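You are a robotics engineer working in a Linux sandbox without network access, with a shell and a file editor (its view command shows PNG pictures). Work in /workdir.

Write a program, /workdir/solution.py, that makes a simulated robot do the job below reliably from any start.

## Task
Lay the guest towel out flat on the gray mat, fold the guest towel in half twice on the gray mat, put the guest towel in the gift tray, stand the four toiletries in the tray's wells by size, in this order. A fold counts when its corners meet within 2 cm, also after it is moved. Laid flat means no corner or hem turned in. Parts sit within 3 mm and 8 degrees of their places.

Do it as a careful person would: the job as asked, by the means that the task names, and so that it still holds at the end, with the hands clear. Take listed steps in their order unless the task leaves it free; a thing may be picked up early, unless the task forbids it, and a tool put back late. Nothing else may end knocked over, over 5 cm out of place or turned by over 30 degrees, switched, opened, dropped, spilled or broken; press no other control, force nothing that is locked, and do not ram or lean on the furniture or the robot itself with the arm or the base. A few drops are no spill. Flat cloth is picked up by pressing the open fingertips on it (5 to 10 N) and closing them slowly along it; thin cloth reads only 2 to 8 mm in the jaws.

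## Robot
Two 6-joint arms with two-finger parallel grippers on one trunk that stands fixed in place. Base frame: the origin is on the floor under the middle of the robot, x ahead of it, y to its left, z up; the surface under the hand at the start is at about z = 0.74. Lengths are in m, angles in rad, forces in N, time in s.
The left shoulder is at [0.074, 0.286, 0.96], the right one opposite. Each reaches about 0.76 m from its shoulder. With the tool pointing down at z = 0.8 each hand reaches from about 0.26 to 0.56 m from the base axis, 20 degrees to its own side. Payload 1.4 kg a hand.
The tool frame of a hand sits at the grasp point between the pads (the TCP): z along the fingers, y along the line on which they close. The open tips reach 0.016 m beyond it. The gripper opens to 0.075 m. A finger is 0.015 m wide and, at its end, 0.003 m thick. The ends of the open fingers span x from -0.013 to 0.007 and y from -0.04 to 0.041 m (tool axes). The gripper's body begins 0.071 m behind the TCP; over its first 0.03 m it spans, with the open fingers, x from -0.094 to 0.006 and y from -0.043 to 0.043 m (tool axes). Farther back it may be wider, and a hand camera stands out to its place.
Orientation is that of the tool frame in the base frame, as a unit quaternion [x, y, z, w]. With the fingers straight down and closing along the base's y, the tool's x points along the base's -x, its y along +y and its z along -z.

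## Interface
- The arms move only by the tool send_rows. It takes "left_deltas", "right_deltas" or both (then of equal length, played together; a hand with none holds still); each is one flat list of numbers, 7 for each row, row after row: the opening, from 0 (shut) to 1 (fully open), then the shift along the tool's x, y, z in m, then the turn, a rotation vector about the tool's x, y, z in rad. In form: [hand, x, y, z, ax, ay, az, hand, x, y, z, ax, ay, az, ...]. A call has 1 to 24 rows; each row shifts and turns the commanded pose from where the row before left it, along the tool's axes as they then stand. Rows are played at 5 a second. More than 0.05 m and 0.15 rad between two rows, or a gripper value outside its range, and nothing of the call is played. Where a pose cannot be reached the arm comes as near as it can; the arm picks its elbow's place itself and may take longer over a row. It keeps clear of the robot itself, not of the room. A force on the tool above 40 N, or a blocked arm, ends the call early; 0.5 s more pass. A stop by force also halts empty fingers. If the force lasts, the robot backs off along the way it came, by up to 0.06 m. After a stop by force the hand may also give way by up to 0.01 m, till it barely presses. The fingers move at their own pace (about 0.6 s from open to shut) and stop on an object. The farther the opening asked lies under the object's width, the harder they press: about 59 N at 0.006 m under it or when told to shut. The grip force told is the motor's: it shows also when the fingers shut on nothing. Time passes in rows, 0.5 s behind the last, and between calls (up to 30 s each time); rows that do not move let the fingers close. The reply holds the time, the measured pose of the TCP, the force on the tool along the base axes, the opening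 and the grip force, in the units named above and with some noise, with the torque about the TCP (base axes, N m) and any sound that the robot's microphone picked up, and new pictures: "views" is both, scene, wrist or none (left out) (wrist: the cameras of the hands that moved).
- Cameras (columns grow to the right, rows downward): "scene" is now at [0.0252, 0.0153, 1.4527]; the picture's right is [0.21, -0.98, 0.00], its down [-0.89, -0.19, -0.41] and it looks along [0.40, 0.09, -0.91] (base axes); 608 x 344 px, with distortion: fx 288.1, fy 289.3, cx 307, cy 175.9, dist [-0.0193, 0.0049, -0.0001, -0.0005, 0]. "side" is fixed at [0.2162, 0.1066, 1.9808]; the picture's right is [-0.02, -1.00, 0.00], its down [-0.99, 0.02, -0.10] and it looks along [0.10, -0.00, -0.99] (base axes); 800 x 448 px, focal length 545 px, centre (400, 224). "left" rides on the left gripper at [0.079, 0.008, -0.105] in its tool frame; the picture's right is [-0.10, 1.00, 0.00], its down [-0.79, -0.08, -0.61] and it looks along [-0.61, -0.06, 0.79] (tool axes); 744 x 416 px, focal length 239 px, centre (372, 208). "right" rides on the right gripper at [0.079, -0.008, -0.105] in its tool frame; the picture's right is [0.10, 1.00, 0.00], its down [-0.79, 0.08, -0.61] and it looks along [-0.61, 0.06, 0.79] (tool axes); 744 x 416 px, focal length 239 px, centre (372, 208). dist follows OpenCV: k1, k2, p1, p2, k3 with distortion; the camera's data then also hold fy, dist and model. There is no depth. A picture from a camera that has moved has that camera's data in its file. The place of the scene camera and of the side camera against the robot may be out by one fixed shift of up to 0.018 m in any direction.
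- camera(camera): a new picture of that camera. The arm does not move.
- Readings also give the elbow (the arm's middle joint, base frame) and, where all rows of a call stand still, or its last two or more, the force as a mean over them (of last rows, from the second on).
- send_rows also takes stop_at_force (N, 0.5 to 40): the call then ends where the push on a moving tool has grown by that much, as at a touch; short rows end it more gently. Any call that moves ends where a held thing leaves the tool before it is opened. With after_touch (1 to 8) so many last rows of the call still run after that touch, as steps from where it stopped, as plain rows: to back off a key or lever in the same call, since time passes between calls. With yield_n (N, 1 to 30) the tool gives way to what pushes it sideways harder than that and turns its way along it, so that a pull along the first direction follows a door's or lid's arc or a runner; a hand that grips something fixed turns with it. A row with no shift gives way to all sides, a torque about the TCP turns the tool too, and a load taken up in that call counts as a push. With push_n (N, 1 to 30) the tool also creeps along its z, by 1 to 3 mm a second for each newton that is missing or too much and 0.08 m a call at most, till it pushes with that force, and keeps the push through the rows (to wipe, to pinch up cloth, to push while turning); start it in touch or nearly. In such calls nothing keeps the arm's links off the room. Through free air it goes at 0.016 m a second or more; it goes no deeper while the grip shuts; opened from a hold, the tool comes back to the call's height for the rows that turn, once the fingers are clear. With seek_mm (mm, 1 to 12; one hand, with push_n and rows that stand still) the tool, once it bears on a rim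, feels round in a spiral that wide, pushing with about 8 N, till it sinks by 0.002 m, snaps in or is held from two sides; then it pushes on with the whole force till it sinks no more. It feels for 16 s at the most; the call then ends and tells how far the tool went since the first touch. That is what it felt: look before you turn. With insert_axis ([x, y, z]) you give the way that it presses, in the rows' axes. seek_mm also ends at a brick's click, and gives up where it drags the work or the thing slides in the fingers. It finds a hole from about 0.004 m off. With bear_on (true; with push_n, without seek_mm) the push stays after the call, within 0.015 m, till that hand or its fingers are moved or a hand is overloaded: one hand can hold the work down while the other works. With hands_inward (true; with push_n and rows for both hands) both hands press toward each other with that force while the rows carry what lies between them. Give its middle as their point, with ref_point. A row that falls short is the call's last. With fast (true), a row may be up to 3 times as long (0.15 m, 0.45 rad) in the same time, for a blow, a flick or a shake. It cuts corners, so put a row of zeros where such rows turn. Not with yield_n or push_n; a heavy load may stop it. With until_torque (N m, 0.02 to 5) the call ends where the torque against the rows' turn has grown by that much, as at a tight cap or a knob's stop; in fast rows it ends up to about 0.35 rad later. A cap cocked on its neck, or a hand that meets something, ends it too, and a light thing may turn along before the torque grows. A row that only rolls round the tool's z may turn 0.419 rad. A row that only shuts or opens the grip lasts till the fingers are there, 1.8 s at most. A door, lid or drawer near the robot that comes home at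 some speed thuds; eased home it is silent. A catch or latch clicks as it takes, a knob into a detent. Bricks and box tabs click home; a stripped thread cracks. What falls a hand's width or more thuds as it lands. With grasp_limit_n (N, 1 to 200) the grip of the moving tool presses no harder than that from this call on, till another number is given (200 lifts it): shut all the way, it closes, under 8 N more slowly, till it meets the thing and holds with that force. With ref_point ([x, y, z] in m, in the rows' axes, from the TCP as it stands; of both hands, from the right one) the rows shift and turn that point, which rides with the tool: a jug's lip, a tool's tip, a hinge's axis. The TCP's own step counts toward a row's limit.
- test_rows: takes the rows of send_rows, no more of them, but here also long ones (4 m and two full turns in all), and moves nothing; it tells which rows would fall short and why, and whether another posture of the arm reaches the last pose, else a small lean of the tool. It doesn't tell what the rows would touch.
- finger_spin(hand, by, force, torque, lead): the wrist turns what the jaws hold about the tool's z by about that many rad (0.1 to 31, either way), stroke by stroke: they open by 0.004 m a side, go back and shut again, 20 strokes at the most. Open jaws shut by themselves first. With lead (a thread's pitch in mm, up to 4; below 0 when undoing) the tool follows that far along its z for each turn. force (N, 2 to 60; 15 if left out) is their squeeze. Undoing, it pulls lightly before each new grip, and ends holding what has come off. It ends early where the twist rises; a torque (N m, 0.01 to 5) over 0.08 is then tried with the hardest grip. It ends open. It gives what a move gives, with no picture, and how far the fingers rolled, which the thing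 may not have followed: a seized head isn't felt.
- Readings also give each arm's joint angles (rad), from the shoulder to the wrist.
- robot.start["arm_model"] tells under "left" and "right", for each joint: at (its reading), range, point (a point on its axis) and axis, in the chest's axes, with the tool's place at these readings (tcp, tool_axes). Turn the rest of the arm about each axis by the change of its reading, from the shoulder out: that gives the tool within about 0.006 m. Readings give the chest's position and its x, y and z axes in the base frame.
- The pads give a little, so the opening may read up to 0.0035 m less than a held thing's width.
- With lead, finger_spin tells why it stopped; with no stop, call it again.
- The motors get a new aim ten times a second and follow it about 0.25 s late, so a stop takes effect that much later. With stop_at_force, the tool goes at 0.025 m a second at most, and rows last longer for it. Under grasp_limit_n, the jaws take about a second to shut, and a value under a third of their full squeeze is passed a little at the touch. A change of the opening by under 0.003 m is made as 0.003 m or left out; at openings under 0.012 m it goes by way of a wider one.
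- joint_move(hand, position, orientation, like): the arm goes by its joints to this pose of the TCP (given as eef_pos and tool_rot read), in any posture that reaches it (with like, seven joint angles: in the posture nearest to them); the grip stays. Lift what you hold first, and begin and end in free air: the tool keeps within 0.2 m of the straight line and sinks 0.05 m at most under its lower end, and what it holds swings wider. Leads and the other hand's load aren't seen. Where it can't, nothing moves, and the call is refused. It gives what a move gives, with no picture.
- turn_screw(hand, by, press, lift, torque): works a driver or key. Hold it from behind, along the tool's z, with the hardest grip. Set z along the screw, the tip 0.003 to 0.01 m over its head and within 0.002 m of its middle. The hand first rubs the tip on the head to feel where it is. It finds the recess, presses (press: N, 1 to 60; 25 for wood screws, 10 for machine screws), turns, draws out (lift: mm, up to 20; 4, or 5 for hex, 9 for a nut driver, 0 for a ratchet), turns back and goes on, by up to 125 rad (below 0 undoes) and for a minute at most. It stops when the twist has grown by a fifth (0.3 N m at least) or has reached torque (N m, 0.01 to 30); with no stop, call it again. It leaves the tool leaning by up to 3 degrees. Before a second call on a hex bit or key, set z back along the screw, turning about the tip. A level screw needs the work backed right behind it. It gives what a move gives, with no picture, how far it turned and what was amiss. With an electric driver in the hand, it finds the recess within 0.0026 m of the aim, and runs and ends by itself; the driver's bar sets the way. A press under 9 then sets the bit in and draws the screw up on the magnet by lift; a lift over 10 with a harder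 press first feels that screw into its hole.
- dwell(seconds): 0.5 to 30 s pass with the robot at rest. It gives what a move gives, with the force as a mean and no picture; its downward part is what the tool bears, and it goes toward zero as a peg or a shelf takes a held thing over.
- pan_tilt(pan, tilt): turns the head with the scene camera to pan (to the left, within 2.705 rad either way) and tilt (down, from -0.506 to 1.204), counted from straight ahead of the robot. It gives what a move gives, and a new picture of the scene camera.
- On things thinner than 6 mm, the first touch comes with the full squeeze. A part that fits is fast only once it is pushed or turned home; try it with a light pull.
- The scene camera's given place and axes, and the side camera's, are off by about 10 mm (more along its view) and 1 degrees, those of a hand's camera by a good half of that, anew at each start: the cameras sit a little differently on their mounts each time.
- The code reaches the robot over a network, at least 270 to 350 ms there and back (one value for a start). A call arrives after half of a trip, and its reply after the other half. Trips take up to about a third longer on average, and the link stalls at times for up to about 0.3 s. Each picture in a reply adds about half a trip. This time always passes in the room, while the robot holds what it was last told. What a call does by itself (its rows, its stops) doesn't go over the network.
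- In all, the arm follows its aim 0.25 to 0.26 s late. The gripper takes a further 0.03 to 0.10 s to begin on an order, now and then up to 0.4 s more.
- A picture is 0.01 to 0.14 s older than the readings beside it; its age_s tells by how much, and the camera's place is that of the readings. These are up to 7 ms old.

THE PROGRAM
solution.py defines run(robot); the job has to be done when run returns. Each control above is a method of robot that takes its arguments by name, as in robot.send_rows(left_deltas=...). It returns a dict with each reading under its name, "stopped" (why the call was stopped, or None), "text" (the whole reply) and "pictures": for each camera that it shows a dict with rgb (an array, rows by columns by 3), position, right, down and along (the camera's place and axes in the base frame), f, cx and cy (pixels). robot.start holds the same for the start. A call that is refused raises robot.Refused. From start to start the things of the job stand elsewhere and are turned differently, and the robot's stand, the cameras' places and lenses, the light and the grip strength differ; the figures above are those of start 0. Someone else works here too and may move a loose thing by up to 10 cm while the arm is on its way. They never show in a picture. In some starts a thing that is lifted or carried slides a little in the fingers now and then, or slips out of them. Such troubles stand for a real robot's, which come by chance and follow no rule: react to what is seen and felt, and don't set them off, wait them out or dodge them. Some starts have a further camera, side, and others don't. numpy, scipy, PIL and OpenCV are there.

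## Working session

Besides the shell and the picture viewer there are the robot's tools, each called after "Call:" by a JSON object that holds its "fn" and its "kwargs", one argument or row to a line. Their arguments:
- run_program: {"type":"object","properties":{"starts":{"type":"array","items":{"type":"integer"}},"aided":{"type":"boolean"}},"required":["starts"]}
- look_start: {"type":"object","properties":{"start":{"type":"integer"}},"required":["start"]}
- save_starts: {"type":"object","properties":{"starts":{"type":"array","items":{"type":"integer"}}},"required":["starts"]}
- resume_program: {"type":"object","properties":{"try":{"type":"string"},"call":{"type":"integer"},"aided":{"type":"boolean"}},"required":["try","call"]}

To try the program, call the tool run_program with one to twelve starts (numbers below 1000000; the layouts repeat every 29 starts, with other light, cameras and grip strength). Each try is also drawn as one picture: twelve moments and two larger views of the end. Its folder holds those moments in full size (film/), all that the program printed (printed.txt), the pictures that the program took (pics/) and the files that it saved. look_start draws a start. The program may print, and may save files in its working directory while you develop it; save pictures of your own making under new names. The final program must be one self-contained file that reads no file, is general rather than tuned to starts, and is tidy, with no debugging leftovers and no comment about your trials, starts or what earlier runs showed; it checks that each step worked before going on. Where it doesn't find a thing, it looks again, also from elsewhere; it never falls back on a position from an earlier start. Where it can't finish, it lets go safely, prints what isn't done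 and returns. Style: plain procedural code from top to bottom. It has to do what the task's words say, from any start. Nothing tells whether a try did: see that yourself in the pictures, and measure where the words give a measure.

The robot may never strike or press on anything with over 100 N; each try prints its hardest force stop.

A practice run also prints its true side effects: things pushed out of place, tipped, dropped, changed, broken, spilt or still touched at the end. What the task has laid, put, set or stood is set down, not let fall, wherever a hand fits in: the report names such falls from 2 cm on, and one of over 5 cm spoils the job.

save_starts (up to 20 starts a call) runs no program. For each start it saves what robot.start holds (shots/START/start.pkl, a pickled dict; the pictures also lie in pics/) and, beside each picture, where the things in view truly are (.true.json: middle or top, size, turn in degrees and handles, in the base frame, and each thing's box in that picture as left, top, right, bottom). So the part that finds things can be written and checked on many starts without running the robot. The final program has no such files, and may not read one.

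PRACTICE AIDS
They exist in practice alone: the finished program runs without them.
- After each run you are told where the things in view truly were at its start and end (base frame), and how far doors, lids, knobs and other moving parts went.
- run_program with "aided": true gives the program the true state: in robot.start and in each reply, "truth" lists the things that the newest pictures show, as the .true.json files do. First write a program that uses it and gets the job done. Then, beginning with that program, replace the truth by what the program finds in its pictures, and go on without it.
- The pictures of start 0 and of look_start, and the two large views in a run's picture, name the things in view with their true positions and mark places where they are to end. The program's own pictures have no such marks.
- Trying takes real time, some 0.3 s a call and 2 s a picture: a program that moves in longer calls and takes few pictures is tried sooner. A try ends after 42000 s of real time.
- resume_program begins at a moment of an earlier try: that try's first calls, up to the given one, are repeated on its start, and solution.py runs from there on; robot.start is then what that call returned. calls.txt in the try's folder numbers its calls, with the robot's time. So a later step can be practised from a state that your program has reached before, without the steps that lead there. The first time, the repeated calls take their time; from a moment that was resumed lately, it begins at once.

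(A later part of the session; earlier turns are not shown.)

```bash
cd /workdir; show(){ awk -v a="#$2" -v b="#$3" '$1==a{p=1} p{print} $1==b{exit}' runs/030_start$1/log.txt | sed 's/TOWEL.*open/ open/' | cut -c1-210; echo; }; show 2471 211 219; show 2578 192 200; show 2611 135 141; show 2681 273 278;  show 2440 88 90; show 2471 40 42; show 2546 55 57; show 2719 246 248
```

```text
  #211 t=None real=1297 camera {'camera': 'scene'}   ['249_scene.png']
[531] after stroke  open 0.27 top 0.792 edges [0.027 0.037 0.007 0.033] diag [0.034 0.04 ]
[531] packet [ 0.4041  0.1765 -1.6575] [0.1053 0.0683]
  #212 t=535.7 real=1300 send_rows {'left_deltas': 15, 'fast': True, 'views': 'wrist'} l [0.4355, 0.0866, 0.8272] F[-2.4, 1.1, 1.5] w0.0746 g0.1   ['250_left.png']
[536] drift left [ 0.002 -0.   ] [-0.0867  0.      0.    ] [0.44   0.1128]
  #213 t=537.6 real=1302 send_rows {'left_deltas': 3} l [0.4368, 0.0854, 0.7818] F[-6.0, 3.3, 0.3] w0.0586 g0.1   []
  #214 t=540.0 real=1306 send_rows {'left_deltas': 8} l [0.4444, 0.0851, 0.7846] F[-6.0, 3.2, 1.1] w0.0558 g0.5   []
  #215 t=542.4 real=1310 send_rows {'left_deltas': 8} l [0.44, 0.085, 0.7821] F[-2.8, 1.8, 2.1] w0.0558 g0.1   []
  #216 t=545.4 real=1319 send_rows {'push_n': 6.5, 'left_deltas': 11} l [0.4383, 0.0854, 0.773] F[7.0, -2.8, 9.0] w0.0557 g0.1   []
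[545] down left [-0.0009 -0.0005  0.0059] [-0.0805  0.047  -0.0047] [7.0, -2.8, 9.0]
  #217 t=548.6 real=1333 send_rows {'grasp_limit_n': 200, 'left_deltas': 12} l [0.4386, 0.0776, 0.7718] F[-6.2, -4.3, 12.0] w0.0139 g3.3   []
  #218 t=550.2 real=1340 send_rows {'grasp_limit_n': 12, 'left_deltas': 4, 'views': 'wrist'} l [0.4384, 0.0768, 0.7724] F[-5.7, -4.5, 11.1] w0.0087 g7.8   ['256_left.png']
[550] closed left [-0.003  -0.0331  0.0044] 0.0087 [-5.7, -4.5, 11.1]
  #219 t=556.1 real=1362 send_rows {'left_deltas': 24} l [0.4635, 0.429, 0.7894] F[-10.8, -4.4, 0.8] w0.0005 g0.0   []

  #192 t=None real=1152 camera {'camera': 'scene'}   ['230_scene.png']
[495] look  open 0.44 top 0.777 edges [0.089 0.287 0.046 0.324] diag [0.327 0.273]
[495] uneven [15.9222  5.0541  1.6333  3.2039  0.    ] 0.41462559788884573 strip 1 1
  #193 t=499.3 real=1155 send_rows {'left_deltas': 13, 'fast': True, 'views': 'wrist'} l [0.255, 0.1293, 0.8186] F[0.6, -2.9, 0.3] w0.0751 g0.1   ['231_left.png']
[499] drift left [ 0.003  -0.0045] [-0.9175  0.15    0.    ] [0.2831 0.1412]
  #194 t=501.0 real=1157 send_rows {'left_deltas': 3} l [0.2576, 0.1252, 0.7683] F[0.9, -0.2, 2.9] w0.0384 g0.0   []
  #195 t=503.4 real=1163 send_rows {'left_deltas': 8} l [0.267, 0.1158, 0.7704] F[-0.8, 2.1, 2.5] w0.0384 g0.0   []
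  #196 t=506.0 real=1170 send_rows {'left_deltas': 8} l [0.2634, 0.1188, 0.7709] F[1.5, 0.6, 1.8] w0.0384 g0.1   []
  #197 t=508.5 real=1177 send_rows {'push_n': 6.5, 'insert_axis': [0.15352436128701938, -0.09195449579181013, 0.983857022740137], 'left_deltas': 8} l [0.263, 0.1185, 0.7612] F[-0.7, 0.2, 5.2] w0.0384 g0.2   []
[508] down left [ 0.0005 -0.0012  0.0001] [-0.9207  0.1008  0.1518] [-0.7, 0.2, 5.2]
  #198 t=510.9 real=1187 send_rows {'grasp_limit_n': 200, 'left_deltas': 7} l [0.265, 0.123, 0.7606] F[-0.4, -1.0, 5.3] w0.0133 g3.8 stopped in row 7 (left hand): the held thing left the tool; the commanded pos
  #199 t=512.6 real=1194 send_rows {'grasp_limit_n': 200, 'left_deltas': 4} l [0.2683, 0.1267, 0.762] F[-4.0, 1.6, 10.8] w0.0037 g59.4   []
[513] closed left [-0.0031 -0.0003  0.002 ] 0.0037 [-4.0, 1.6, 10.8]
[513] anchor [0.2997 0.1441 0.1971] [-0.005  -0.1634] 0.0 [0.1971 0.     0.    ]
  #200 t=518.5 real=1220 send_rows {'left_deltas': 24} l [0.3562, 0.4867, 1.1328] F[-3.1, -3.3, -4.8] w0.0027 g60.4   []

  #135 t=335.6 real=733 send_rows {'left_deltas': 3} l [0.3493, 0.1333, 0.7839] F[0.3, 0.8, 2.6] w0.0601 g0.1   []
  #136 t=338.1 real=740 send_rows {'left_deltas': 8} l [0.354, 0.128, 0.7857] F[-2.9, 2.6, 1.6] w0.0571 g0.1   []
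  #137 t=340.6 real=746 send_rows {'left_deltas': 8} l [0.3522, 0.1311, 0.7881] F[-0.4, 0.5, 3.0] w0.0571 g0.0   []
  #138 t=343.7 real=755 send_rows {'push_n': 6.5, 'insert_axis': [0.300656992495422, -0.08285789962863806, 0.9501262765194635], 'left_deltas': 11} l [0.351, 0.1317, 0.7712] F[-0.5, 1.8, 9.9] w0.0571 g0.1   []
[344] down left [0.0006 0.0008 0.0012] [-0.6399  0.0964  0.2982] [-0.5, 1.8, 9.9]
  #139 t=346.9 real=769 send_rows {'grasp_limit_n': 200, 'left_deltas': 11} l [0.3584, 0.1361, 0.7681] F[-3.0, -1.1, 15.3] w0.0215 g27.8   []
  #140 t=348.5 real=776 send_rows {'grasp_limit_n': 12, 'left_deltas': 4, 'views': 'wrist'} l [0.3609, 0.1378, 0.7687] F[-1.7, -3.5, 10.6] w0.0224 g14.3   ['170_left.png']
[348] closed left [-0.0013 -0.0095 -0.0002] 0.0224 [-1.7, -3.5, 10.6]
  #141 t=354.6 real=789 send_rows {'left_deltas': 24} l [0.5605, 0.412, 0.7944] F[5.6, 0.9, -0.4] w0.0 g0.1   []

  #273 t=710.7 real=1729 send_rows {'left_deltas': 14, 'fast': True, 'views': 'wrist'} l [0.4516, 0.1142, 0.8027] F[0.1, -0.6, 1.9] w0.0749 g0.1   ['313_left.png']
[711] top4  open 0.28 top 0.777 edges [0.015 0.03  0.012 0.035] diag [0.033 0.027]
[711] peek diag left 0.03 0.35 [ 1.0975 -0.      0.    ]
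  #274 t=713.5 real=1732 send_rows {'left_deltas': 9, 'fast': True, 'views': 'wrist'} l [0.4982, 0.0637, 0.8022] F[3.8, -0.9, 1.8] w0.0749 g0.2   ['314_left.png']
[714] diag4  open 0.28 top 0.777 edges [0.015 0.03  0.012 0.035] diag [0.033 0.027]
  #275 t=716.5 real=1735 send_rows {'left_deltas': 10, 'fast': True} l [0.4072, 0.1723, 0.811] F[0.0, 0.3, 1.9] w0.057 g0.0   []
  #276 t=718.1 real=1737 send_rows {'left_deltas': 3} l [0.4081, 0.1718, 0.7828] F[-2.5, 0.7, 3.5] w0.0329 g0.0   []
  #277 t=720.5 real=1744 send_rows {'left_deltas': 8} l [0.405, 0.1764, 0.7859] F[2.7, -1.6, 0.6] w0.008 g0.0   []
  #278 t=723.4 real=1762 send_rows {'left_deltas': 10} l [0.382, 0.0622, 0.7759] F[-5.2, 10.1, 2.9] w0.0077 g0.1   []

  #88 t=221.0 real=551 send_rows {'left_deltas': 8} l [0.2412, 0.19, 0.7702] F[-0.4, 2.0, 4.3] w0.0382 g0.1   []
  #89 t=223.2 real=554 send_rows {'push_n': 6.5, 'insert_axis': [-0.3465056272184278, 0.1041919416034322, 0.9322434712084989], 'left_deltas': 8} l [0.2394, 0.1903, 0.7621] F[-0.1, 2.1, 0.7] w0.0382 g0.1 stopped
  #90 t=224.6 real=557 send_rows {'left_deltas': 3} l [0.2388, 0.1912, 0.7622] F[-0.4, -1.2, 4.9] w0.0382 g0.3   []

  #40 t=89.9 real=222 send_rows {'grasp_limit_n': 200, 'left_deltas': 7} l [0.4079, 0.3818, 0.7505] F[-12.7, 4.5, 32.7] w0.0126 g2.6   []
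  #41 t=90.9 real=226 send_rows {'grasp_limit_n': 200, 'left_deltas': 4} l [0.4197, 0.3833, 0.755] F[3.6, 2.6, -0.9] w0.0039 g19.2 stopped in row 2 (left hand): the force on the tool passed its limit at 48 N (t
  #42 t=92.3 real=232 send_rows {'left_deltas': 3} l [0.4188, 0.3827, 0.7546] F[-0.6, 1.7, 1.5] w0.004 g19.6   []

  #55 t=131.5 real=270 send_rows {'left_deltas': 8} l [0.2417, 0.154, 0.7773] F[2.1, 2.3, 1.4] w0.0384 g0.1   []
  #56 t=133.6 real=274 send_rows {'push_n': 6.5, 'insert_axis': [-0.2967182742406378, 0.0988111125512774, 0.9498392652275628], 'left_deltas': 8} l [0.2398, 0.1534, 0.768] F[0.2, 11.3, 12.8] w0.0384 g0.1 stopped
[134] down left [-0.0015  0.0001 -0.0003] [ 1.3867 -0.087  -0.3067] [0.2, 11.3, 12.8]
  #57 t=135.9 real=282 send_rows {'grasp_limit_n': 200, 'left_deltas': 7} l [0.238, 0.1534, 0.7693] F[-1.5, 7.4, 13.6] w0.0139 g3.4   []

  #246 t=630.4 real=1491 send_rows {'grasp_limit_n': 200, 'left_deltas': 7} l [0.2778, 0.3285, 0.7632] F[-7.8, 0.3, 24.6] w0.0137 g1.5 stopped in row 7 (left hand): the held thing left the tool; the commanded p
  #247 t=631.7 real=1495 send_rows {'grasp_limit_n': 200, 'left_deltas': 4} l [0.2821, 0.3295, 0.7641] F[-5.7, -0.6, 14.5] w0.0051 g9.1 stopped in row 3 (left hand): the force on the tool passed its limit at 46
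  #248 t=633.2 real=1500 send_rows {'left_deltas': 3} l [0.282, 0.3295, 0.7641] F[-7.3, 0.5, 13.7] w0.0051 g9.9   []
```

```bash
cd /workdir && wc -l src/*.py && cat src/a_base.py src/b_move.py
```

```text
   139 src/a_base.py
   116 src/b_move.py
   229 src/c_see.py
   147 src/d_survey.py
    76 src/dev.py
    86 src/e_tray.py
   155 src/f_hand.py
   126 src/g_towel.py
   486 src/h_cloth.py
   236 src/i_fold.py
   139 src/j_things.py
   340 src/k_wells.py
    16 src/l_main.py
    80 src/x10.py
    23 src/x11.py
    65 src/x12.py
    52 src/x13.py
    49 src/x14.py
    58 src/x15.py
   100 src/x16.py
   107 src/x2.py
    63 src/x3.py
    69 src/x4.py
    21 src/x5.py
    33 src/x6.py
    37 src/x7.py
    13 src/x8.py
    25 src/x9.py
    25 src/xp.py
  3111 total
import re

import numpy as np
import cv2
from scipy import ndimage
from scipy.spatial import cKDTree
from scipy.spatial.transform import Rotation

HANDS = ("left", "right")
SIDE = {"left": 1.0, "right": -1.0}
UP = np.array([0.0, 0.0, 1.0])
JAW = 0.075
TIP = 0.016
TABLE = 0.74

state = {}


def unit(v):
    v = np.asarray(v, float)
    return v / np.maximum(np.linalg.norm(v, axis=-1, keepdims=True), 1e-12)


def length(v):
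    return np.linalg.norm(v, axis=-1)


def turn(vector):
    return cv2.Rodrigues(np.asarray(vector, float))[0]


def turn_vector(matrix):
    return Rotation.from_matrix(matrix).as_rotvec()


def wrap(angle, period=2 * np.pi):
    return (angle + period / 2) % period - period / 2


def heading(v):
    return float(np.arctan2(v[1], v[0]))


def ray(angle):
    return np.stack([np.cos(angle), np.sin(angle)], -1)


def left_of(v):
    return np.asarray(v)[..., 1::-1] * [-1, 1]


def at(xy, z):
    xy = np.asarray(xy, float)[..., :2]
    return np.concatenate([xy, np.zeros_like(xy[..., :1]) + np.asarray(z)[..., None]], -1)


# ---------------------------------------------------------------- the arms

LOW = np.array([-2.58, -1.535, 0.035, -1.535, 0.035, -2.059])
HIGH = np.array([3.02, 2.059, 3.054, 1.535, 3.106, 2.059])
UPPER_ARM, FOREARM, CROOK = 0.264, np.hypot(0.245, 0.06), np.arctan2(0.06, 0.245)
WRIST = np.array([-0.044, 0.0, -0.1664])


def arm_base(hand):
    return np.array([0.06, 0.3 * SIDE[hand]])


def bearing(hand, p):
    return heading(np.asarray(p)[:2] - arm_base(hand))


def tool_axes(yaw, tilt=0.0, toward=0.0):
    """Fingers down, turned by yaw, then leaned so that they point toward a heading."""
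    lean = turn(np.array([np.sin(toward), -np.cos(toward), 0.0]) * tilt)
    return lean @ turn(UP * yaw) @ np.diag([-1.0, 1.0, -1.0])


def joint_angles(hand, p, R):
    """Joint angles for tool poses (any leading shape), and the arm's spare length."""
    wrist = p + R @ WRIST
    d = wrist[..., :2] - arm_base(hand)
    azimuth = np.arctan2(d[..., 1], d[..., 0])
    out = at(ray(azimuth), 0.0)
    across = at(left_of(out), 0.0)
    z = R[..., 2]
    pitch = np.arctan2((z * out).sum(-1), z[..., 2]) % (2 * np.pi)
    hinge = out * np.cos(pitch)[..., None] - UP * np.sin(pitch)[..., None]
    swing = np.arcsin(np.clip((z * across).sum(-1), -1, 1))
    roll = np.arctan2(-(hinge * R[..., 1]).sum(-1), (hinge * R[..., 0]).sum(-1))
    r = length(d) - 0.02 - 0.074 * np.sin(pitch)
    h = wrist[..., 2] - 0.96 - 0.074 * np.cos(pitch)
    span = np.hypot(r, h)
    bend = np.arccos(np.clip((span ** 2 - UPPER_ARM ** 2 - FOREARM ** 2) / (2 * UPPER_ARM * FOREARM), -1, 1))
    shoulder = np.arctan2(r, h) - np.arctan2(FOREARM * np.sin(bend), UPPER_ARM + FOREARM * np.cos(bend))
    elbow = bend + CROOK
    s = SIDE[hand]
    q = np.stack([-s * azimuth, shoulder, elbow, pitch - shoulder - elbow, np.pi / 2 + s * swing, -s * roll], -1)
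    return q, UPPER_ARM + FOREARM - span


def reach_margin(hand, p, R):
    """How far inside its limits the arm is at these poses, in rad; below zero is out of reach."""
    q, spare = joint_angles(hand, p - state["error"][hand][7:10], R)
    q -= state["error"][hand][:6] * [-SIDE[hand], 1, 1, 1, -SIDE[hand], -SIDE[hand]]
    return np.minimum(np.minimum(q - LOW, HIGH - q).min(-1), spare * 10)


def joint_lines(hand, p, R):
    """Each joint's axis, a point on it, and the lever at which the hand's weight bends it."""
    q = joint_angles(hand, p, R)[0]
    out = at(ray(-SIDE[hand] * q[0]), 0.0)
    across = at(left_of(out), 0.0)
    pitches = np.array([np.pi / 2, q[1], q[1] + q[2] - CROOK, q[1:4].sum(), q[1:4].sum() + np.pi / 2])
    links = np.outer(np.sin(pitches), out) + np.outer(np.cos(pitches), UP)
    points = at(arm_base(hand), 0.96) + np.cumsum(links * [[0.02], [UPPER_ARM], [FOREARM], [0.074], [0]], 0)
    points = np.vstack([at(arm_base(hand), 0.96), points])
    levers = (points[5] + 0.05 * R[:, 2] - points) @ out * [0, 1, 1, 1, 0, 0]
    return [UP, across, across, across, links[4], R[:, 2]], points, levers


def true_pose(hand, p, R, error=None, lines=None):
    """Where the tool really is at a reading; error holds six joint offsets, a sag and a shift."""
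    error = state["error"][hand] if error is None else error
    axes, points, levers = lines or joint_lines(hand, p, R)
    for k in range(5, -1, -1):
        bent = turn(axes[k] * (error[k] + error[6] * levers[k]))
        p, R = points[k] + bent @ (p - points[k]), bent @ R
    return p + error[7:10], R


def reading_for(hand, p, R):
    """The reading at which the tool really is at this pose."""
    read_p, read_R = p, R
    for _ in range(4):
        got_p, got_R = true_pose(hand, read_p, read_R)
        read_p, read_R = read_p + p - got_p, turn(turn_vector(R @ got_R.T)) @ read_R
    return read_p, read_R


# ---------------------------------------------------------------- moving

def reading(hand, reply=None):
    reply = reply or state["reply"]
    return np.array(reply[hand + "_eef_pos"]), Rotation.from_quat(reply[hand + "_tool_rot"]).as_matrix()


def measured(hand):
    return true_pose(hand, *reading(hand))


def fingertip(hand):
    p, R = measured(hand)
    return p + R[:, 2] * TIP


def grip_width(hand):
    return state["reply"][hand + "_grip_width"]


def begin(robot):
    state.clear()
    state.update(robot=robot, reply=robot.start, head=np.zeros(6), cast={}, solids={}, things={})
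    state["error"] = {h: np.zeros(13) for h in HANDS}
    state["mount"] = {h: np.zeros(3) for h in HANDS}
    state["sent"] = {h: reading(h) for h in HANDS}
    state["aim"] = {h: reading(h) for h in HANDS}
    state["jaw"] = {h: min(grip_width(h), JAW) for h in HANDS}


def step(p=None, R=None, jaw=None, rows=1):
    """One leg of a path; what is left out stays as it was."""
    return p, R, jaw, rows


def move(paths, speed=0.045, views=None, **options):
    """Play paths of equally many legs, one for each hand that moves; speed is in m a row.

    Returns whether they were played to their end."""
    fast = speed > 0.045
    spin = 0.33 if fast else 0.125
    poses = {h: [(*state["aim"][h], state["jaw"][h])] for h in paths}
    for legs in zip(*paths.values()):
        ends, count = {}, 1
        for hand, (p, R, jaw, rows) in zip(paths, legs):
            p0, R0, jaw0 = poses[hand][-1]
            shift = np.zeros(3) if p is None else np.asarray(p, float) - p0
            twist = np.zeros(3) if R is None else turn_vector(R0.T @ R)
            ends[hand] = shift, twist, 0.0 if jaw is None else jaw - jaw0
            count = max(count, rows, int(np.ceil(max(length(shift) / speed, length(twist) / spin) - 1e-6)))
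        for hand, (shift, twist, widen) in ends.items():
            p0, R0, jaw0 = poses[hand][-1]
            poses[hand] += [(p0 + shift * t, R0 @ turn(twist * t), jaw0 + widen * t)
                            for t in np.arange(1, count + 1) / count]
    total, first, misses = len(next(iter(poses.values()))) - 1, 0, 0
    while first < total:
        last = min(first + 24, total)
        call, sent = dict(options), {}
        for hand, track in poses.items():
            rows, sent[hand] = [], [state["sent"][hand]]
            for before, (p, R, jaw) in zip(track[first:last], track[first + 1:last + 1]):
                p0, R0 = sent[hand][-1]
                still = length(p - before[0]) < 1e-9 and np.abs(R - before[1]).max() < 1e-9
                p1, R1 = (p0, R0) if still else reading_for(hand, p, R)
                shift, twist = R0.T @ (p1 - p0), turn_vector(R0.T @ R1) * (not still)
                scale = 1 / max(1, length(shift) / (0.149 if fast else 0.0495), length(twist) / (0.44 if fast else 0.148))
                rows += [np.clip(jaw / JAW, 0, 1), *shift * scale, *twist * scale]
                sent[hand].append((p0 + R0 @ shift * scale, R0 @ turn(twist * scale)))
            call[hand + "_deltas"] = [float(v) for v in rows]
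        if fast:
            call["fast"] = True
        if views and last == total:
            call["views"] = views
        reply = state["reply"] = state["robot"].send_rows(**call)
        short = {h: int(row) for h, row in re.findall(r"(left|right) hand out of reach.*?row (\d+)", reply["text"])}
        played = min(short.values(), default=last - first)
        for hand, track in poses.items():
            state["sent"][hand] = sent[hand][played]
            state["aim"][hand], state["jaw"][hand] = track[first + played][:2], track[first + played][2]
            p, R = reading(hand)
            astray = length(p - sent[hand][played][0]) > (0.05 if state["jaw"][hand] == 0 else 0.03)
            if reply["stopped"] or hand in short or "push_n" in options or astray:
                row = np.argmin([length(q - p) + 0.1 * length(turn_vector(R.T @ Q)) - 1e-6 * k
                                 for k, (q, Q) in enumerate(sent[hand])])
                state["sent"][hand] = p, R if hand in short or reply["stopped"] else sent[hand][row][1]
                state["aim"][hand] = true_pose(hand, *state["sent"][hand])
                if reply["stopped"]:
                    state["jaw"][hand] = track[first + max(row, 1)][2]
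        first, misses = first + max(played, 1), misses + bool(short)
        if reply["stopped"] or misses > 8:
            return False
    return all(length(state["aim"][h][0] - track[-1][0]) < 0.015 for h, track in poses.items()) or not short


def correct(goals, views=None, gain=1.0):
    """Aim the soft arms past their goals (position and axes) by what they miss.

    Each joint comes to rest from the same side every time, so that its friction repeats."""
    paths = {}
    for hand, (p, R) in goals.items():
        (now_p, now_R), (aim_p, aim_R) = measured(hand), state["aim"][hand]
        shift, twist = p - now_p, turn_vector(R @ now_R.T)
        aim_p = aim_p + shift * min(gain, 0.04 / max(length(shift), 1e-9))
        aim_R = turn(twist * min(0.8 * gain, 0.15 / max(length(twist), 1e-9))) @ aim_R
        back = true_pose(hand, aim_p, aim_R, np.array([1, -1, -1, 1, -1, 1, 0, 0, 0, 0]) * 0.012)
        paths[hand] = [step(*back, rows=2), step(), step(aim_p, aim_R, rows=2), step(rows=3)]
    return move(paths, views=views)


def settle(goals, within=0.002, tries=2):
    for _ in range(tries):
        off = {h: (p, R) for h, (p, R) in goals.items()
               if length(p - measured(h)[0]) > within or length(turn_vector(R @ measured(h)[1].T)) > 0.025}
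        if not off or not correct(off):
            break
```

```bash
cd /workdir && cat src/c_see.py src/f_hand.py
```

```text
# ---------------------------------------------------------------- cameras

LIGHT, WARM, TRAY = range(3)
FINGER = np.array([[0.007, 0, 0.016], [-0.007, 0, 0.016], [0.007, 0.003, 0.016], [-0.007, 0.003, 0.016],
                   [0.003, 0.009, -0.007], [0.014, 0, -0.066], [0.01, 0.024, -0.066],
                   [-0.06, 0, -0.058], [-0.05, 0.024, -0.066]])
NEAR_TIP = np.array([0.007, 0.0, 0.015])


def picture(name, reply=None):
    """A picture with its camera's data, as the robot tells them."""
    reply = reply or state["reply"]
    shown = reply["pictures"][name]
    view = dict(name=name, rgb=shown["rgb"], dist=shown.get("dist"),
                f=np.array([shown["f"], shown.get("fy", shown["f"])]), c=np.array([shown["cx"], shown["cy"]]) - 0.5)
    p, R = np.array(shown["position"], float), np.column_stack([shown["right"], shown["down"], shown["along"]])
    if name in HANDS:
        tool_p, tool_R = view["reading"] = reading(name, reply)
        view.update(lines=joint_lines(name, tool_p, tool_R), jaw=reply[name + "_grip_width"])
        p, R = tool_R.T @ (p - tool_p), tool_R.T @ R
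    view["told"] = p, R
    return placed(view)


def placed(view, error=None):
    """The picture with its camera put where it really is."""
    name, (p, R) = view["name"], view["told"]
    if name not in HANDS:
        error = state["head"] if error is None else error
        return {**view, "p": p + error[3:], "R": turn(error[:3]) @ R}
    error = state["error"][name] if error is None else error
    tool_p, tool_R = true_pose(name, *view["reading"], error, view["lines"])
    askew = turn(error[10:])
    p = NEAR_TIP + askew @ (p + state["mount"][name] - NEAR_TIP)
    return {**view, "p": tool_p + tool_R @ p, "R": tool_R @ askew @ R, "tool": (tool_p, tool_R)}


def nudged(view, change):
    """The picture with its camera, and its hand, turned about the camera and shifted."""
    askew = turn(change[:3])
    moved = {**view, "p": view["p"] + change[3:], "R": askew @ view["R"]}
    if "tool" in view:
        moved["tool"] = moved["p"] + askew @ (view["tool"][0] - view["p"]), askew @ view["tool"][1]
    return moved


def look(name):
    """A new picture, with its colours worked out."""
    state["reply"] = {**state["reply"], **state["robot"].camera(camera=name)}
    return seen(name)


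def seen(name, reply=None):
    return with_colours(picture(name, reply))


def distort(view, xy):
    if view["dist"] is None:
        return xy
    k1, k2, p1, p2, k3 = view["dist"]
    x, y = xy[..., 0], xy[..., 1]
    r = np.minimum(x * x + y * y, 4.0)
    gain = 1 + r * (k1 + r * (k2 + r * k3))
    return np.stack([x * gain + 2 * p1 * x * y + p2 * (r + 2 * x * x),
                     y * gain + 2 * p2 * x * y + p1 * (r + 2 * y * y)], -1)


def project(view, points):
    local = (np.asarray(points) - view["p"]) @ view["R"]
    return distort(view, local[..., :2] / np.maximum(local[..., 2:], 1e-3)) * view["f"] + view["c"]


def rays(view, pixels):
    shown = (np.asarray(pixels, float) - view["c"]) / view["f"]
    xy = shown
    for _ in range(4):
        xy = xy + shown - distort(view, xy)
    return np.concatenate([xy, np.ones_like(xy[..., :1])], -1) @ view["R"].T


def on_level(view, pixels, z):
    d = rays(view, pixels)
    return view["p"] + d * (z - view["p"][2]) / np.minimum(d[..., 2:], -1e-3)


def sample(image, pixels, outside=0.0):
    """The image's values at these pixels (any leading shape)."""
    return ndimage.map_coordinates(image, [pixels[..., 1], pixels[..., 0]], output=np.float32, order=1, cval=outside)


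def covered(view, points):
    """The pixels that the hull of these points covers."""
    mask = np.zeros(view["rgb"].shape[:2], np.uint8)
    pixels = np.round(np.clip(project(view, points), -5000, 5000)).astype(np.int32)
    cv2.fillConvexPoly(mask, cv2.convexHull(pixels.reshape(-1, 2)), 1)
    return mask > 0


def grown(mask, pixels):
    disc = cv2.getStructuringElement(cv2.MORPH_ELLIPSE, (2 * abs(pixels) + 1,) * 2)
    return (cv2.dilate if pixels > 0 else cv2.erode)(mask.astype(np.uint8), disc) > 0


def finger_points(jaw, side):
    return (FINGER + [0, jaw / 2, 0]) * [1, side, 1]


def ramp(value, low, high):
    return np.clip((value - low) / (high - low), 0, 1)


def with_colours(view):
    """Add lightness, red and yellow tint (zero on the mat), and what the camera's own hand hides."""
    level = np.log(cv2.GaussianBlur(view["rgb"].astype(np.float32), (0, 0), 0.7) + 6)
    light, red, yellow = level.mean(2), level[..., 0] - level[..., 1], level[..., 1] - level[..., 2]
    gray = (np.hypot(red, yellow) < 0.17) & (light >= np.median(light))
    guess = (np.median(red[gray]), np.median(yellow[gray])) if gray.any() else (0.0, 0.0)
    cast = state["cast"].get(view["name"], guess)
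    red, yellow = red - cast[0], yellow - cast[1]
    hidden = np.zeros(light.shape, bool)
    if view["name"] in HANDS:
        p, R = view["tool"]
        body = np.array([[0.006, y, z] for y in (-0.05, 0.05) for z in (-0.058, -0.11)])
        for part in (finger_points(view["jaw"], 1), finger_points(view["jaw"], -1), body):
            hidden |= covered(view, p + part @ R.T)
        hidden = grown(hidden, 4)
    brown = ramp(red, 0.06, 0.16) * ramp(1.1 * red - yellow, -0.02, 0.06) * ramp(yellow, -0.02, 0.04)
    maps = [light, 1.5 * np.clip(yellow, 0, 0.6), cv2.GaussianBlur(brown, (0, 0), 0.7)]
    return {**view, "light": light, "red": red, "yellow": yellow, "cast": cast, "hidden": hidden, "maps": maps}


def fingertip_pixels(rgb):
    value = cv2.GaussianBlur(rgb.astype(np.float32), (0, 0), 0.7).max(2)
    tips = []
    for x0, x1 in ((255, 365), (380, 490)):
        part = value[130:260, x0:x1]
        dark, light = np.percentile(part, [8, 80])
        labels, _ = ndimage.label(part < dark + min(0.45 * (light - dark), 35))
        foot = labels[-1][labels[-1] > 0]
        if not len(foot):
            return None
        ys, xs = np.nonzero(labels == np.bincount(foot).argmax())
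        if ys.min() < 4:
            return None
        x = xs[ys <= ys.min() + 2].mean()
        line = ys.min() + np.linspace(-4, 4, 81)
        column = ndimage.map_coordinates(part, [line, np.full(81, x)], order=1)
        tips.append((x + x0, line[np.argmax(column < (column[0] + column[-1]) / 2)] + 130))
    return np.array(tips)


def mount_error(view):
    """How far a hand camera sits off its told place, as the open fingertips show it, or None."""
    pixels = fingertip_pixels(view["rgb"])
    if pixels is None:
        return None
    p, R = view["told"]
    d = rays({**view, "R": R}, pixels)
    span = np.array([0.0, view["jaw"] + 0.0032, 0.0])
    depth = np.linalg.lstsq(np.column_stack([-d[0], d[1]]), span, rcond=None)[0]
    error = NEAR_TIP - p - depth @ d / 2
    return error if length(depth[1] * d[1] - depth[0] * d[0] - span) < 0.002 and length(error) < 0.035 else None


# ---------------------------------------------------------------- fitting outlines

def edge(points, tangents, falling, channel, shown=True):
    """Points of an outline; the picture's channel falls across it toward `falling`."""
    rows = np.zeros((len(points), 11))
    rows[:, :3], rows[:, 3:6], rows[:, 6:9], rows[:, 9], rows[:, 10] = points, tangents, falling, channel, shown
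    return rows


def straight_edge(a, b, falling, channel, shown=True, count=24):
    return edge(a + np.outer(np.linspace(0.03, 0.97, count), b - a), unit(b - a), falling, channel, shown)


def find_edges(view, rows, window):
    """Look across an outline for the picture's edges: pixels, normals, offsets, trust and whether in view."""
    pixels = project(view, rows[:, :3])
    normals = unit(left_of(project(view, rows[:, :3] + 1e-3 * rows[:, 3:6]) - pixels))
    normals *= np.sign(((project(view, rows[:, :3] + 1e-3 * rows[:, 6:9]) - pixels) * normals).sum(1))[:, None]
    along = np.arange(-window - 3, window + 3.1, 0.5)
    track = pixels[:, None] + normals[:, None] * along[:, None]
    blocked = sample(view["hidden"], track, 1.0) > 0
    profile = np.zeros(blocked.shape, np.float32)
    for channel in np.unique(rows[:, 9]).astype(int):
        profile[rows[:, 9] == channel] = sample(view["maps"][channel], track[rows[:, 9] == channel])
    blur = 1.5 + window / 8
    fall = -2.5 * blur * ndimage.gaussian_filter1d(profile, blur, axis=1, order=1)
    fall[ndimage.maximum_filter1d(blocked, int(5 * blur), axis=1)] = 0
    score = np.minimum(fall, 0.5 + 0.1 * fall) * np.exp(-0.7 * (along / window) ** 2)
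    score[(fall < np.roll(fall, 1, 1)) | (fall < np.roll(fall, -1, 1))] = -1
    best = np.argmax(score[:, 4:-4], 1) + 4
    before, peak, after = (fall[np.arange(len(rows)), best + k] for k in (-1, 0, 1))
    offsets = along[best] + np.clip(0.25 * (before - after) / np.minimum(before - 2 * peak + after, -1e-6), -1, 1)
    in_view = rows[:, 10] * ~blocked[:, len(along) // 2] * ((rows[:, :3] - view["p"]) @ view["R"][:, 2] > 0.03)
    return pixels, normals, offsets, ramp(peak, 0.08, 0.3) * in_view, in_view


def fit_outlines(sights, x, spread, windows, centre=None):
    """Fit parameters to pictures. A sight is (outline, indices it depends on); outline(x) gives (view, edge rows).

    Returns the parameters, and for each sight how many points are in view and how many lie on an edge."""
    x = np.array(x, float)
    centre = x.copy() if centre is None else centre
    for window in windows:
        slopes, offsets, trust, counts = [], [], [], []
        for outline, used in sights:
            view, rows = outline(x)
            pixels, normals, offset, weight, in_view = find_edges(view, rows, window)
            slope = np.zeros((len(rows), len(x)))
            for k in used:
                near_view, near_rows = outline(x + 1e-5 * (np.arange(len(x)) == k))
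                slope[:, k] = ((project(near_view, near_rows[:, :3]) - pixels) * normals).sum(1) / 1e-5
            slopes.append(slope * (weight > 0)[:, None])
            offsets.append(offset)
            trust.append(weight)
            counts.append((in_view.sum(), (weight * (np.abs(offset) < 1.5)).sum()))
        J, offset, weight = np.vstack(slopes), np.concatenate(offsets), np.concatenate(trust)
        prior = np.diag((max(window / 2, 1.5) / np.asarray(spread)) ** 2)
        change = np.zeros(len(x))
        for scale in (1.0, 0.6, 0.4, 0.3):
            w = weight / (1 + ((offset - J @ change) / (scale * window)) ** 2) ** 2
            change = np.linalg.solve(J.T @ (J * w[:, None]) + prior, J.T @ (w * offset) - prior @ (x - centre))
        x += change
    return x, np.array(counts)



# ---------------------------------------------------------------- room for the hands

PLATE_EDGE, PLATE_TOP, PLATE_HALF = 0.16, 0.875, 0.45
SAFE, ROLL = 0.875, 1.95
EASES = np.stack(np.meshgrid([0, 0.12, -0.12, 0.25, -0.25, 0.45, -0.45, 0.7, -0.7], np.arange(-18, 19) * 0.08,
                             np.arange(-18, 19) * 0.08), -1).reshape(-1, 3)


def grip_axes(angles):
    """Tool axes from yaw, cant (the fingers lean along their closing line) and tilt (they lean toward the yaw)."""
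    return Rotation.from_euler("ZXY", np.asarray(angles, float) * [1, 1, -1] + [0, 0, np.pi]).as_matrix()


def grip_angles(R):
    yaw, cant, rest = Rotation.from_matrix(R).as_euler("ZXY")
    return np.array([yaw, cant, wrap(np.pi - rest)])


def box_points(low, high, count):
    grid = np.stack(np.meshgrid(*[np.linspace(a, b, n) for a, b, n in zip(low, high, count)], indexing="ij"), -1)
    return grid[((grid == low) | (grid == high)).any(-1)]


def hand_points(hand, jaw):
    """Points on the fingers, the gripper's body, the camera and the wrist, in the tool frame."""
    along = np.linspace(0.15, 1, 6)[:, None, None]
    base = box_points([-0.06, 0, -0.06], [0.013, 0.024, -0.06], (4, 2, 1))
    tip = np.column_stack([np.interp(base[:, 0], [-0.06, 0.013], [-0.007, 0.007]), base[:, 1] / 8, np.full(len(base), TIP)])
    finger = (tip + along * (base - tip)).reshape(-1, 3) + [0, jaw / 2, 0]
    camera = box_points([-0.012, -0.012, -0.018], [0.018, 0.012, 0.012], (2, 2, 2)) @ turn([0, 0.66, 0])
    camera = np.vstack([camera, np.outer([0.3, 0.6], [-0.09, 0, 0.02])]) + [0.088, 0.009 * SIDE[hand], -0.116]
    ring = at(ray(np.arange(8) * np.pi / 4) * 0.04, 0.0) + WRIST * [1, 1, 0]
    return np.vstack([finger, finger * [1, -1, 1], box_points([-0.1, -0.058, -0.105], [0.012, 0.058, -0.062], (5, 5, 2)),
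                      camera, ring - UP * 0.13, ring - UP * 0.17, ring - UP * 0.21])


def clearance(points, without=()):
    """How far points are from the table, the robot's plate and all that stands on the table."""
    x, z = points[..., 0], points[..., 2]
    gap = np.minimum(z - MAT_TOP, np.maximum(x - PLATE_EDGE, np.maximum(z - PLATE_TOP, np.abs(points[..., 1]) - PLATE_HALF)))
    for name, (pose, half, rounding, top) in state["solids"].items():
        low = z < top + 0.02
        if name not in without and low.any():
            beside = box_distance(in_frame(points[low], pose), half) - rounding
            gap[low] = np.minimum(gap[low], np.maximum(beside, z[low] - top))
    return gap


def shortfall(hand, tips, axes, jaw=0.0, without=()):
    """By how much fingertip poses miss the arm's reach or the room that the hand needs; zero where they don't."""
    places = tips - axes[..., 2] * TIP
    lack = np.maximum(1 - reach_margin(hand, places, axes) / 0.09, 0)
    tried = np.argsort(lack, kind="stable")[:np.clip((lack == 0).sum(), 12, 300)]
    points = hand_points(hand, jaw)
    room = clearance(places[tried, None] + points @ axes[tried].transpose(0, 2, 1), without)
    lack += 20
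    lack[tried] += np.maximum(np.minimum(0.007, (TIP - points[:, 2]) * 0.1) - room, 0).max(-1) / 0.005 - 20
    return np.where(lack < 1e-9, 0.0, lack)


def cheapest(options, cost, lack_of):
    """The cheapest option that lacks nothing, and its cost; failing that, the nearest one, at a cost above 10."""
    best = None, np.inf
    for part in filter(len, np.split(np.argsort(cost), [1, 40, 300, 1200, 4000])):
        lack = lack_of(options[part])
        price = np.where(lack > 0, 10 + lack + 0.1 * cost[part], cost[part])
        if price.min() < best[1]:
            best = options[part[price.argmin()]], price.min()
        if best[1] < 10:
            break
    return best


def eased(hand, tip, wish, jaw=0.0, without=()):
    """The angles nearest to the wished ones that reach and room allow at a fingertip place, and their cost."""
    yaw = bearing(hand, tip) + np.clip(wrap(wish[0] - bearing(hand, tip)), -ROLL, ROLL)
    options = np.array([yaw, wish[1], wish[2]]) + EASES
    cost = length(EASES * [1.2, 0.45, 1]) + 5 * (np.abs(options[:, 1]) > 1.45)
    return cheapest(options, cost, lambda angles: shortfall(hand, tip, grip_axes(angles), jaw, without))


def tip_step(tip, R, jaw=None, rows=1):
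    return step(np.asarray(tip) - R[:, 2] * TIP, R, jaw, rows)


def air_step(hand, tip, wish, jaw=None, rows=1):
    angles = eased(hand, tip, wish, state["jaw"][hand] if jaw is None else jaw)[0]
    return tip_step(tip, grip_axes(angles), jaw, rows)


def aimed_tip(hand):
    p, R = state["aim"][hand]
    return p + R[:, 2] * TIP


def unwound(hand, tip, angles):
    """The angles with the yaw as the wrist has to turn to it."""
    return np.array([bearing(hand, tip) + wrap(angles[0] - bearing(hand, tip)), angles[1], angles[2]])


def aimed_angles(hand):
    return unwound(hand, aimed_tip(hand), grip_angles(state["aim"][hand][1]))


def sweep(hand, start, end, count):
    """Evenly spaced places from one to another that keep round the arm's own base."""
    run = np.linspace(0, 1, count + 1)
    turned, out = (a + (b - a) * run for a, b in zip(*[(bearing(hand, p), length(p[:2] - arm_base(hand))) for p in (start, end)]))
    return at(arm_base(hand) + ray(turned) * out[:, None], start[2] + (end[2] - start[2]) * run)


def way(hand, tip, wish, jaw=None):
    """A path over everything on the table to a fingertip place."""
    start, first, last = aimed_tip(hand), aimed_angles(hand), unwound(hand, tip, wish)
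    near = length(tip[:2] - start[:2]) < 0.04 and abs(last[0] - first[0]) < 0.3
    places = sweep(hand, *(at(p, max(p[2], 0 if near else SAFE)) for p in (start, tip)), 4)
    path = [air_step(hand, place, first + (last - first) * k / 4, jaw if k == 4 else None) for k, place in enumerate(places)]
    return path + [air_step(hand, tip, wish, jaw)]


def travel(goals, jaw=None, views=None):
    """Take hands to their goals (fingertip place and wished angles) by way of a safe height."""
    rest = [step(rows=3 if views else 1)]
    there = move({h: way(h, np.asarray(tip, float), wish, jaw) + rest for h, (tip, wish) in goals.items()}, 0.09, views)
    for hand in goals:
        (p, R), (sent_p, sent_R) = reading(hand), state["sent"][hand]
        if length(p - sent_p) > 0.014 or length(turn_vector(R @ sent_R.T)) > 0.05:
            state["sent"][hand], state["aim"][hand] = (p, R), measured(hand)
    return there


def park(hands):
    """Take hands out of the way and of the head's view: together, and where that fails, one after the other."""
    for group in [hands] + [[hand] for hand in hands] * 2:
        away = [h for h in group if length(state["aim"][h][0] - PARK[h][0]) > 0.03]
        if away:
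            travel({h: (PARK[h][0] - UP * TIP, grip_angles(PARK[h][1])) for h in away}, JAW)


def peek_pose(hand, eye, target):
    """The fingertip place and angles with which a hand's camera shows a target from a place, and their cost."""
    eye = at(eye, max(eye[2], (PLATE_TOP + 0.05) * (eye[0] < PLATE_EDGE + 0.06)))
    angles = np.stack(np.meshgrid(bearing(hand, eye) + np.linspace(-1.9, 1.9, 27), np.linspace(-0.9, 0.9, 7),
                                  np.linspace(-0.6, 1.0, 17)), -1).reshape(-1, 3)
    axes = grip_axes(angles)
    sight = (target - eye) @ axes
    tips = eye - axes @ [0.079, 0.008 * SIDE[hand], -0.105 - TIP]
    ahead, aside = np.arctan2(-sight[:, 0], sight[:, 2]), np.abs(sight[:, 1] / length(sight))
    cost = 8 * np.maximum(np.abs(ahead - 0.5) - 0.28, 0) + 2 * aside ** 2 + 8 * ramp(ahead, 0.3, 0.45) * np.maximum(aside - 0.08, 0)
    cost += np.abs(angles - aimed_angles(hand) * [1, 0, 0]) @ [0.1, 0.5, 0.2]
    cost += 20 * (tips[:, 2] - np.abs(axes[:, 2, 1]) * JAW / 2 < target[2] + 0.028)
    best, price = cheapest(np.arange(len(cost)), cost, lambda k: shortfall(hand, tips[k], axes[k], JAW))
    return (tips[best], angles[best]), price
```

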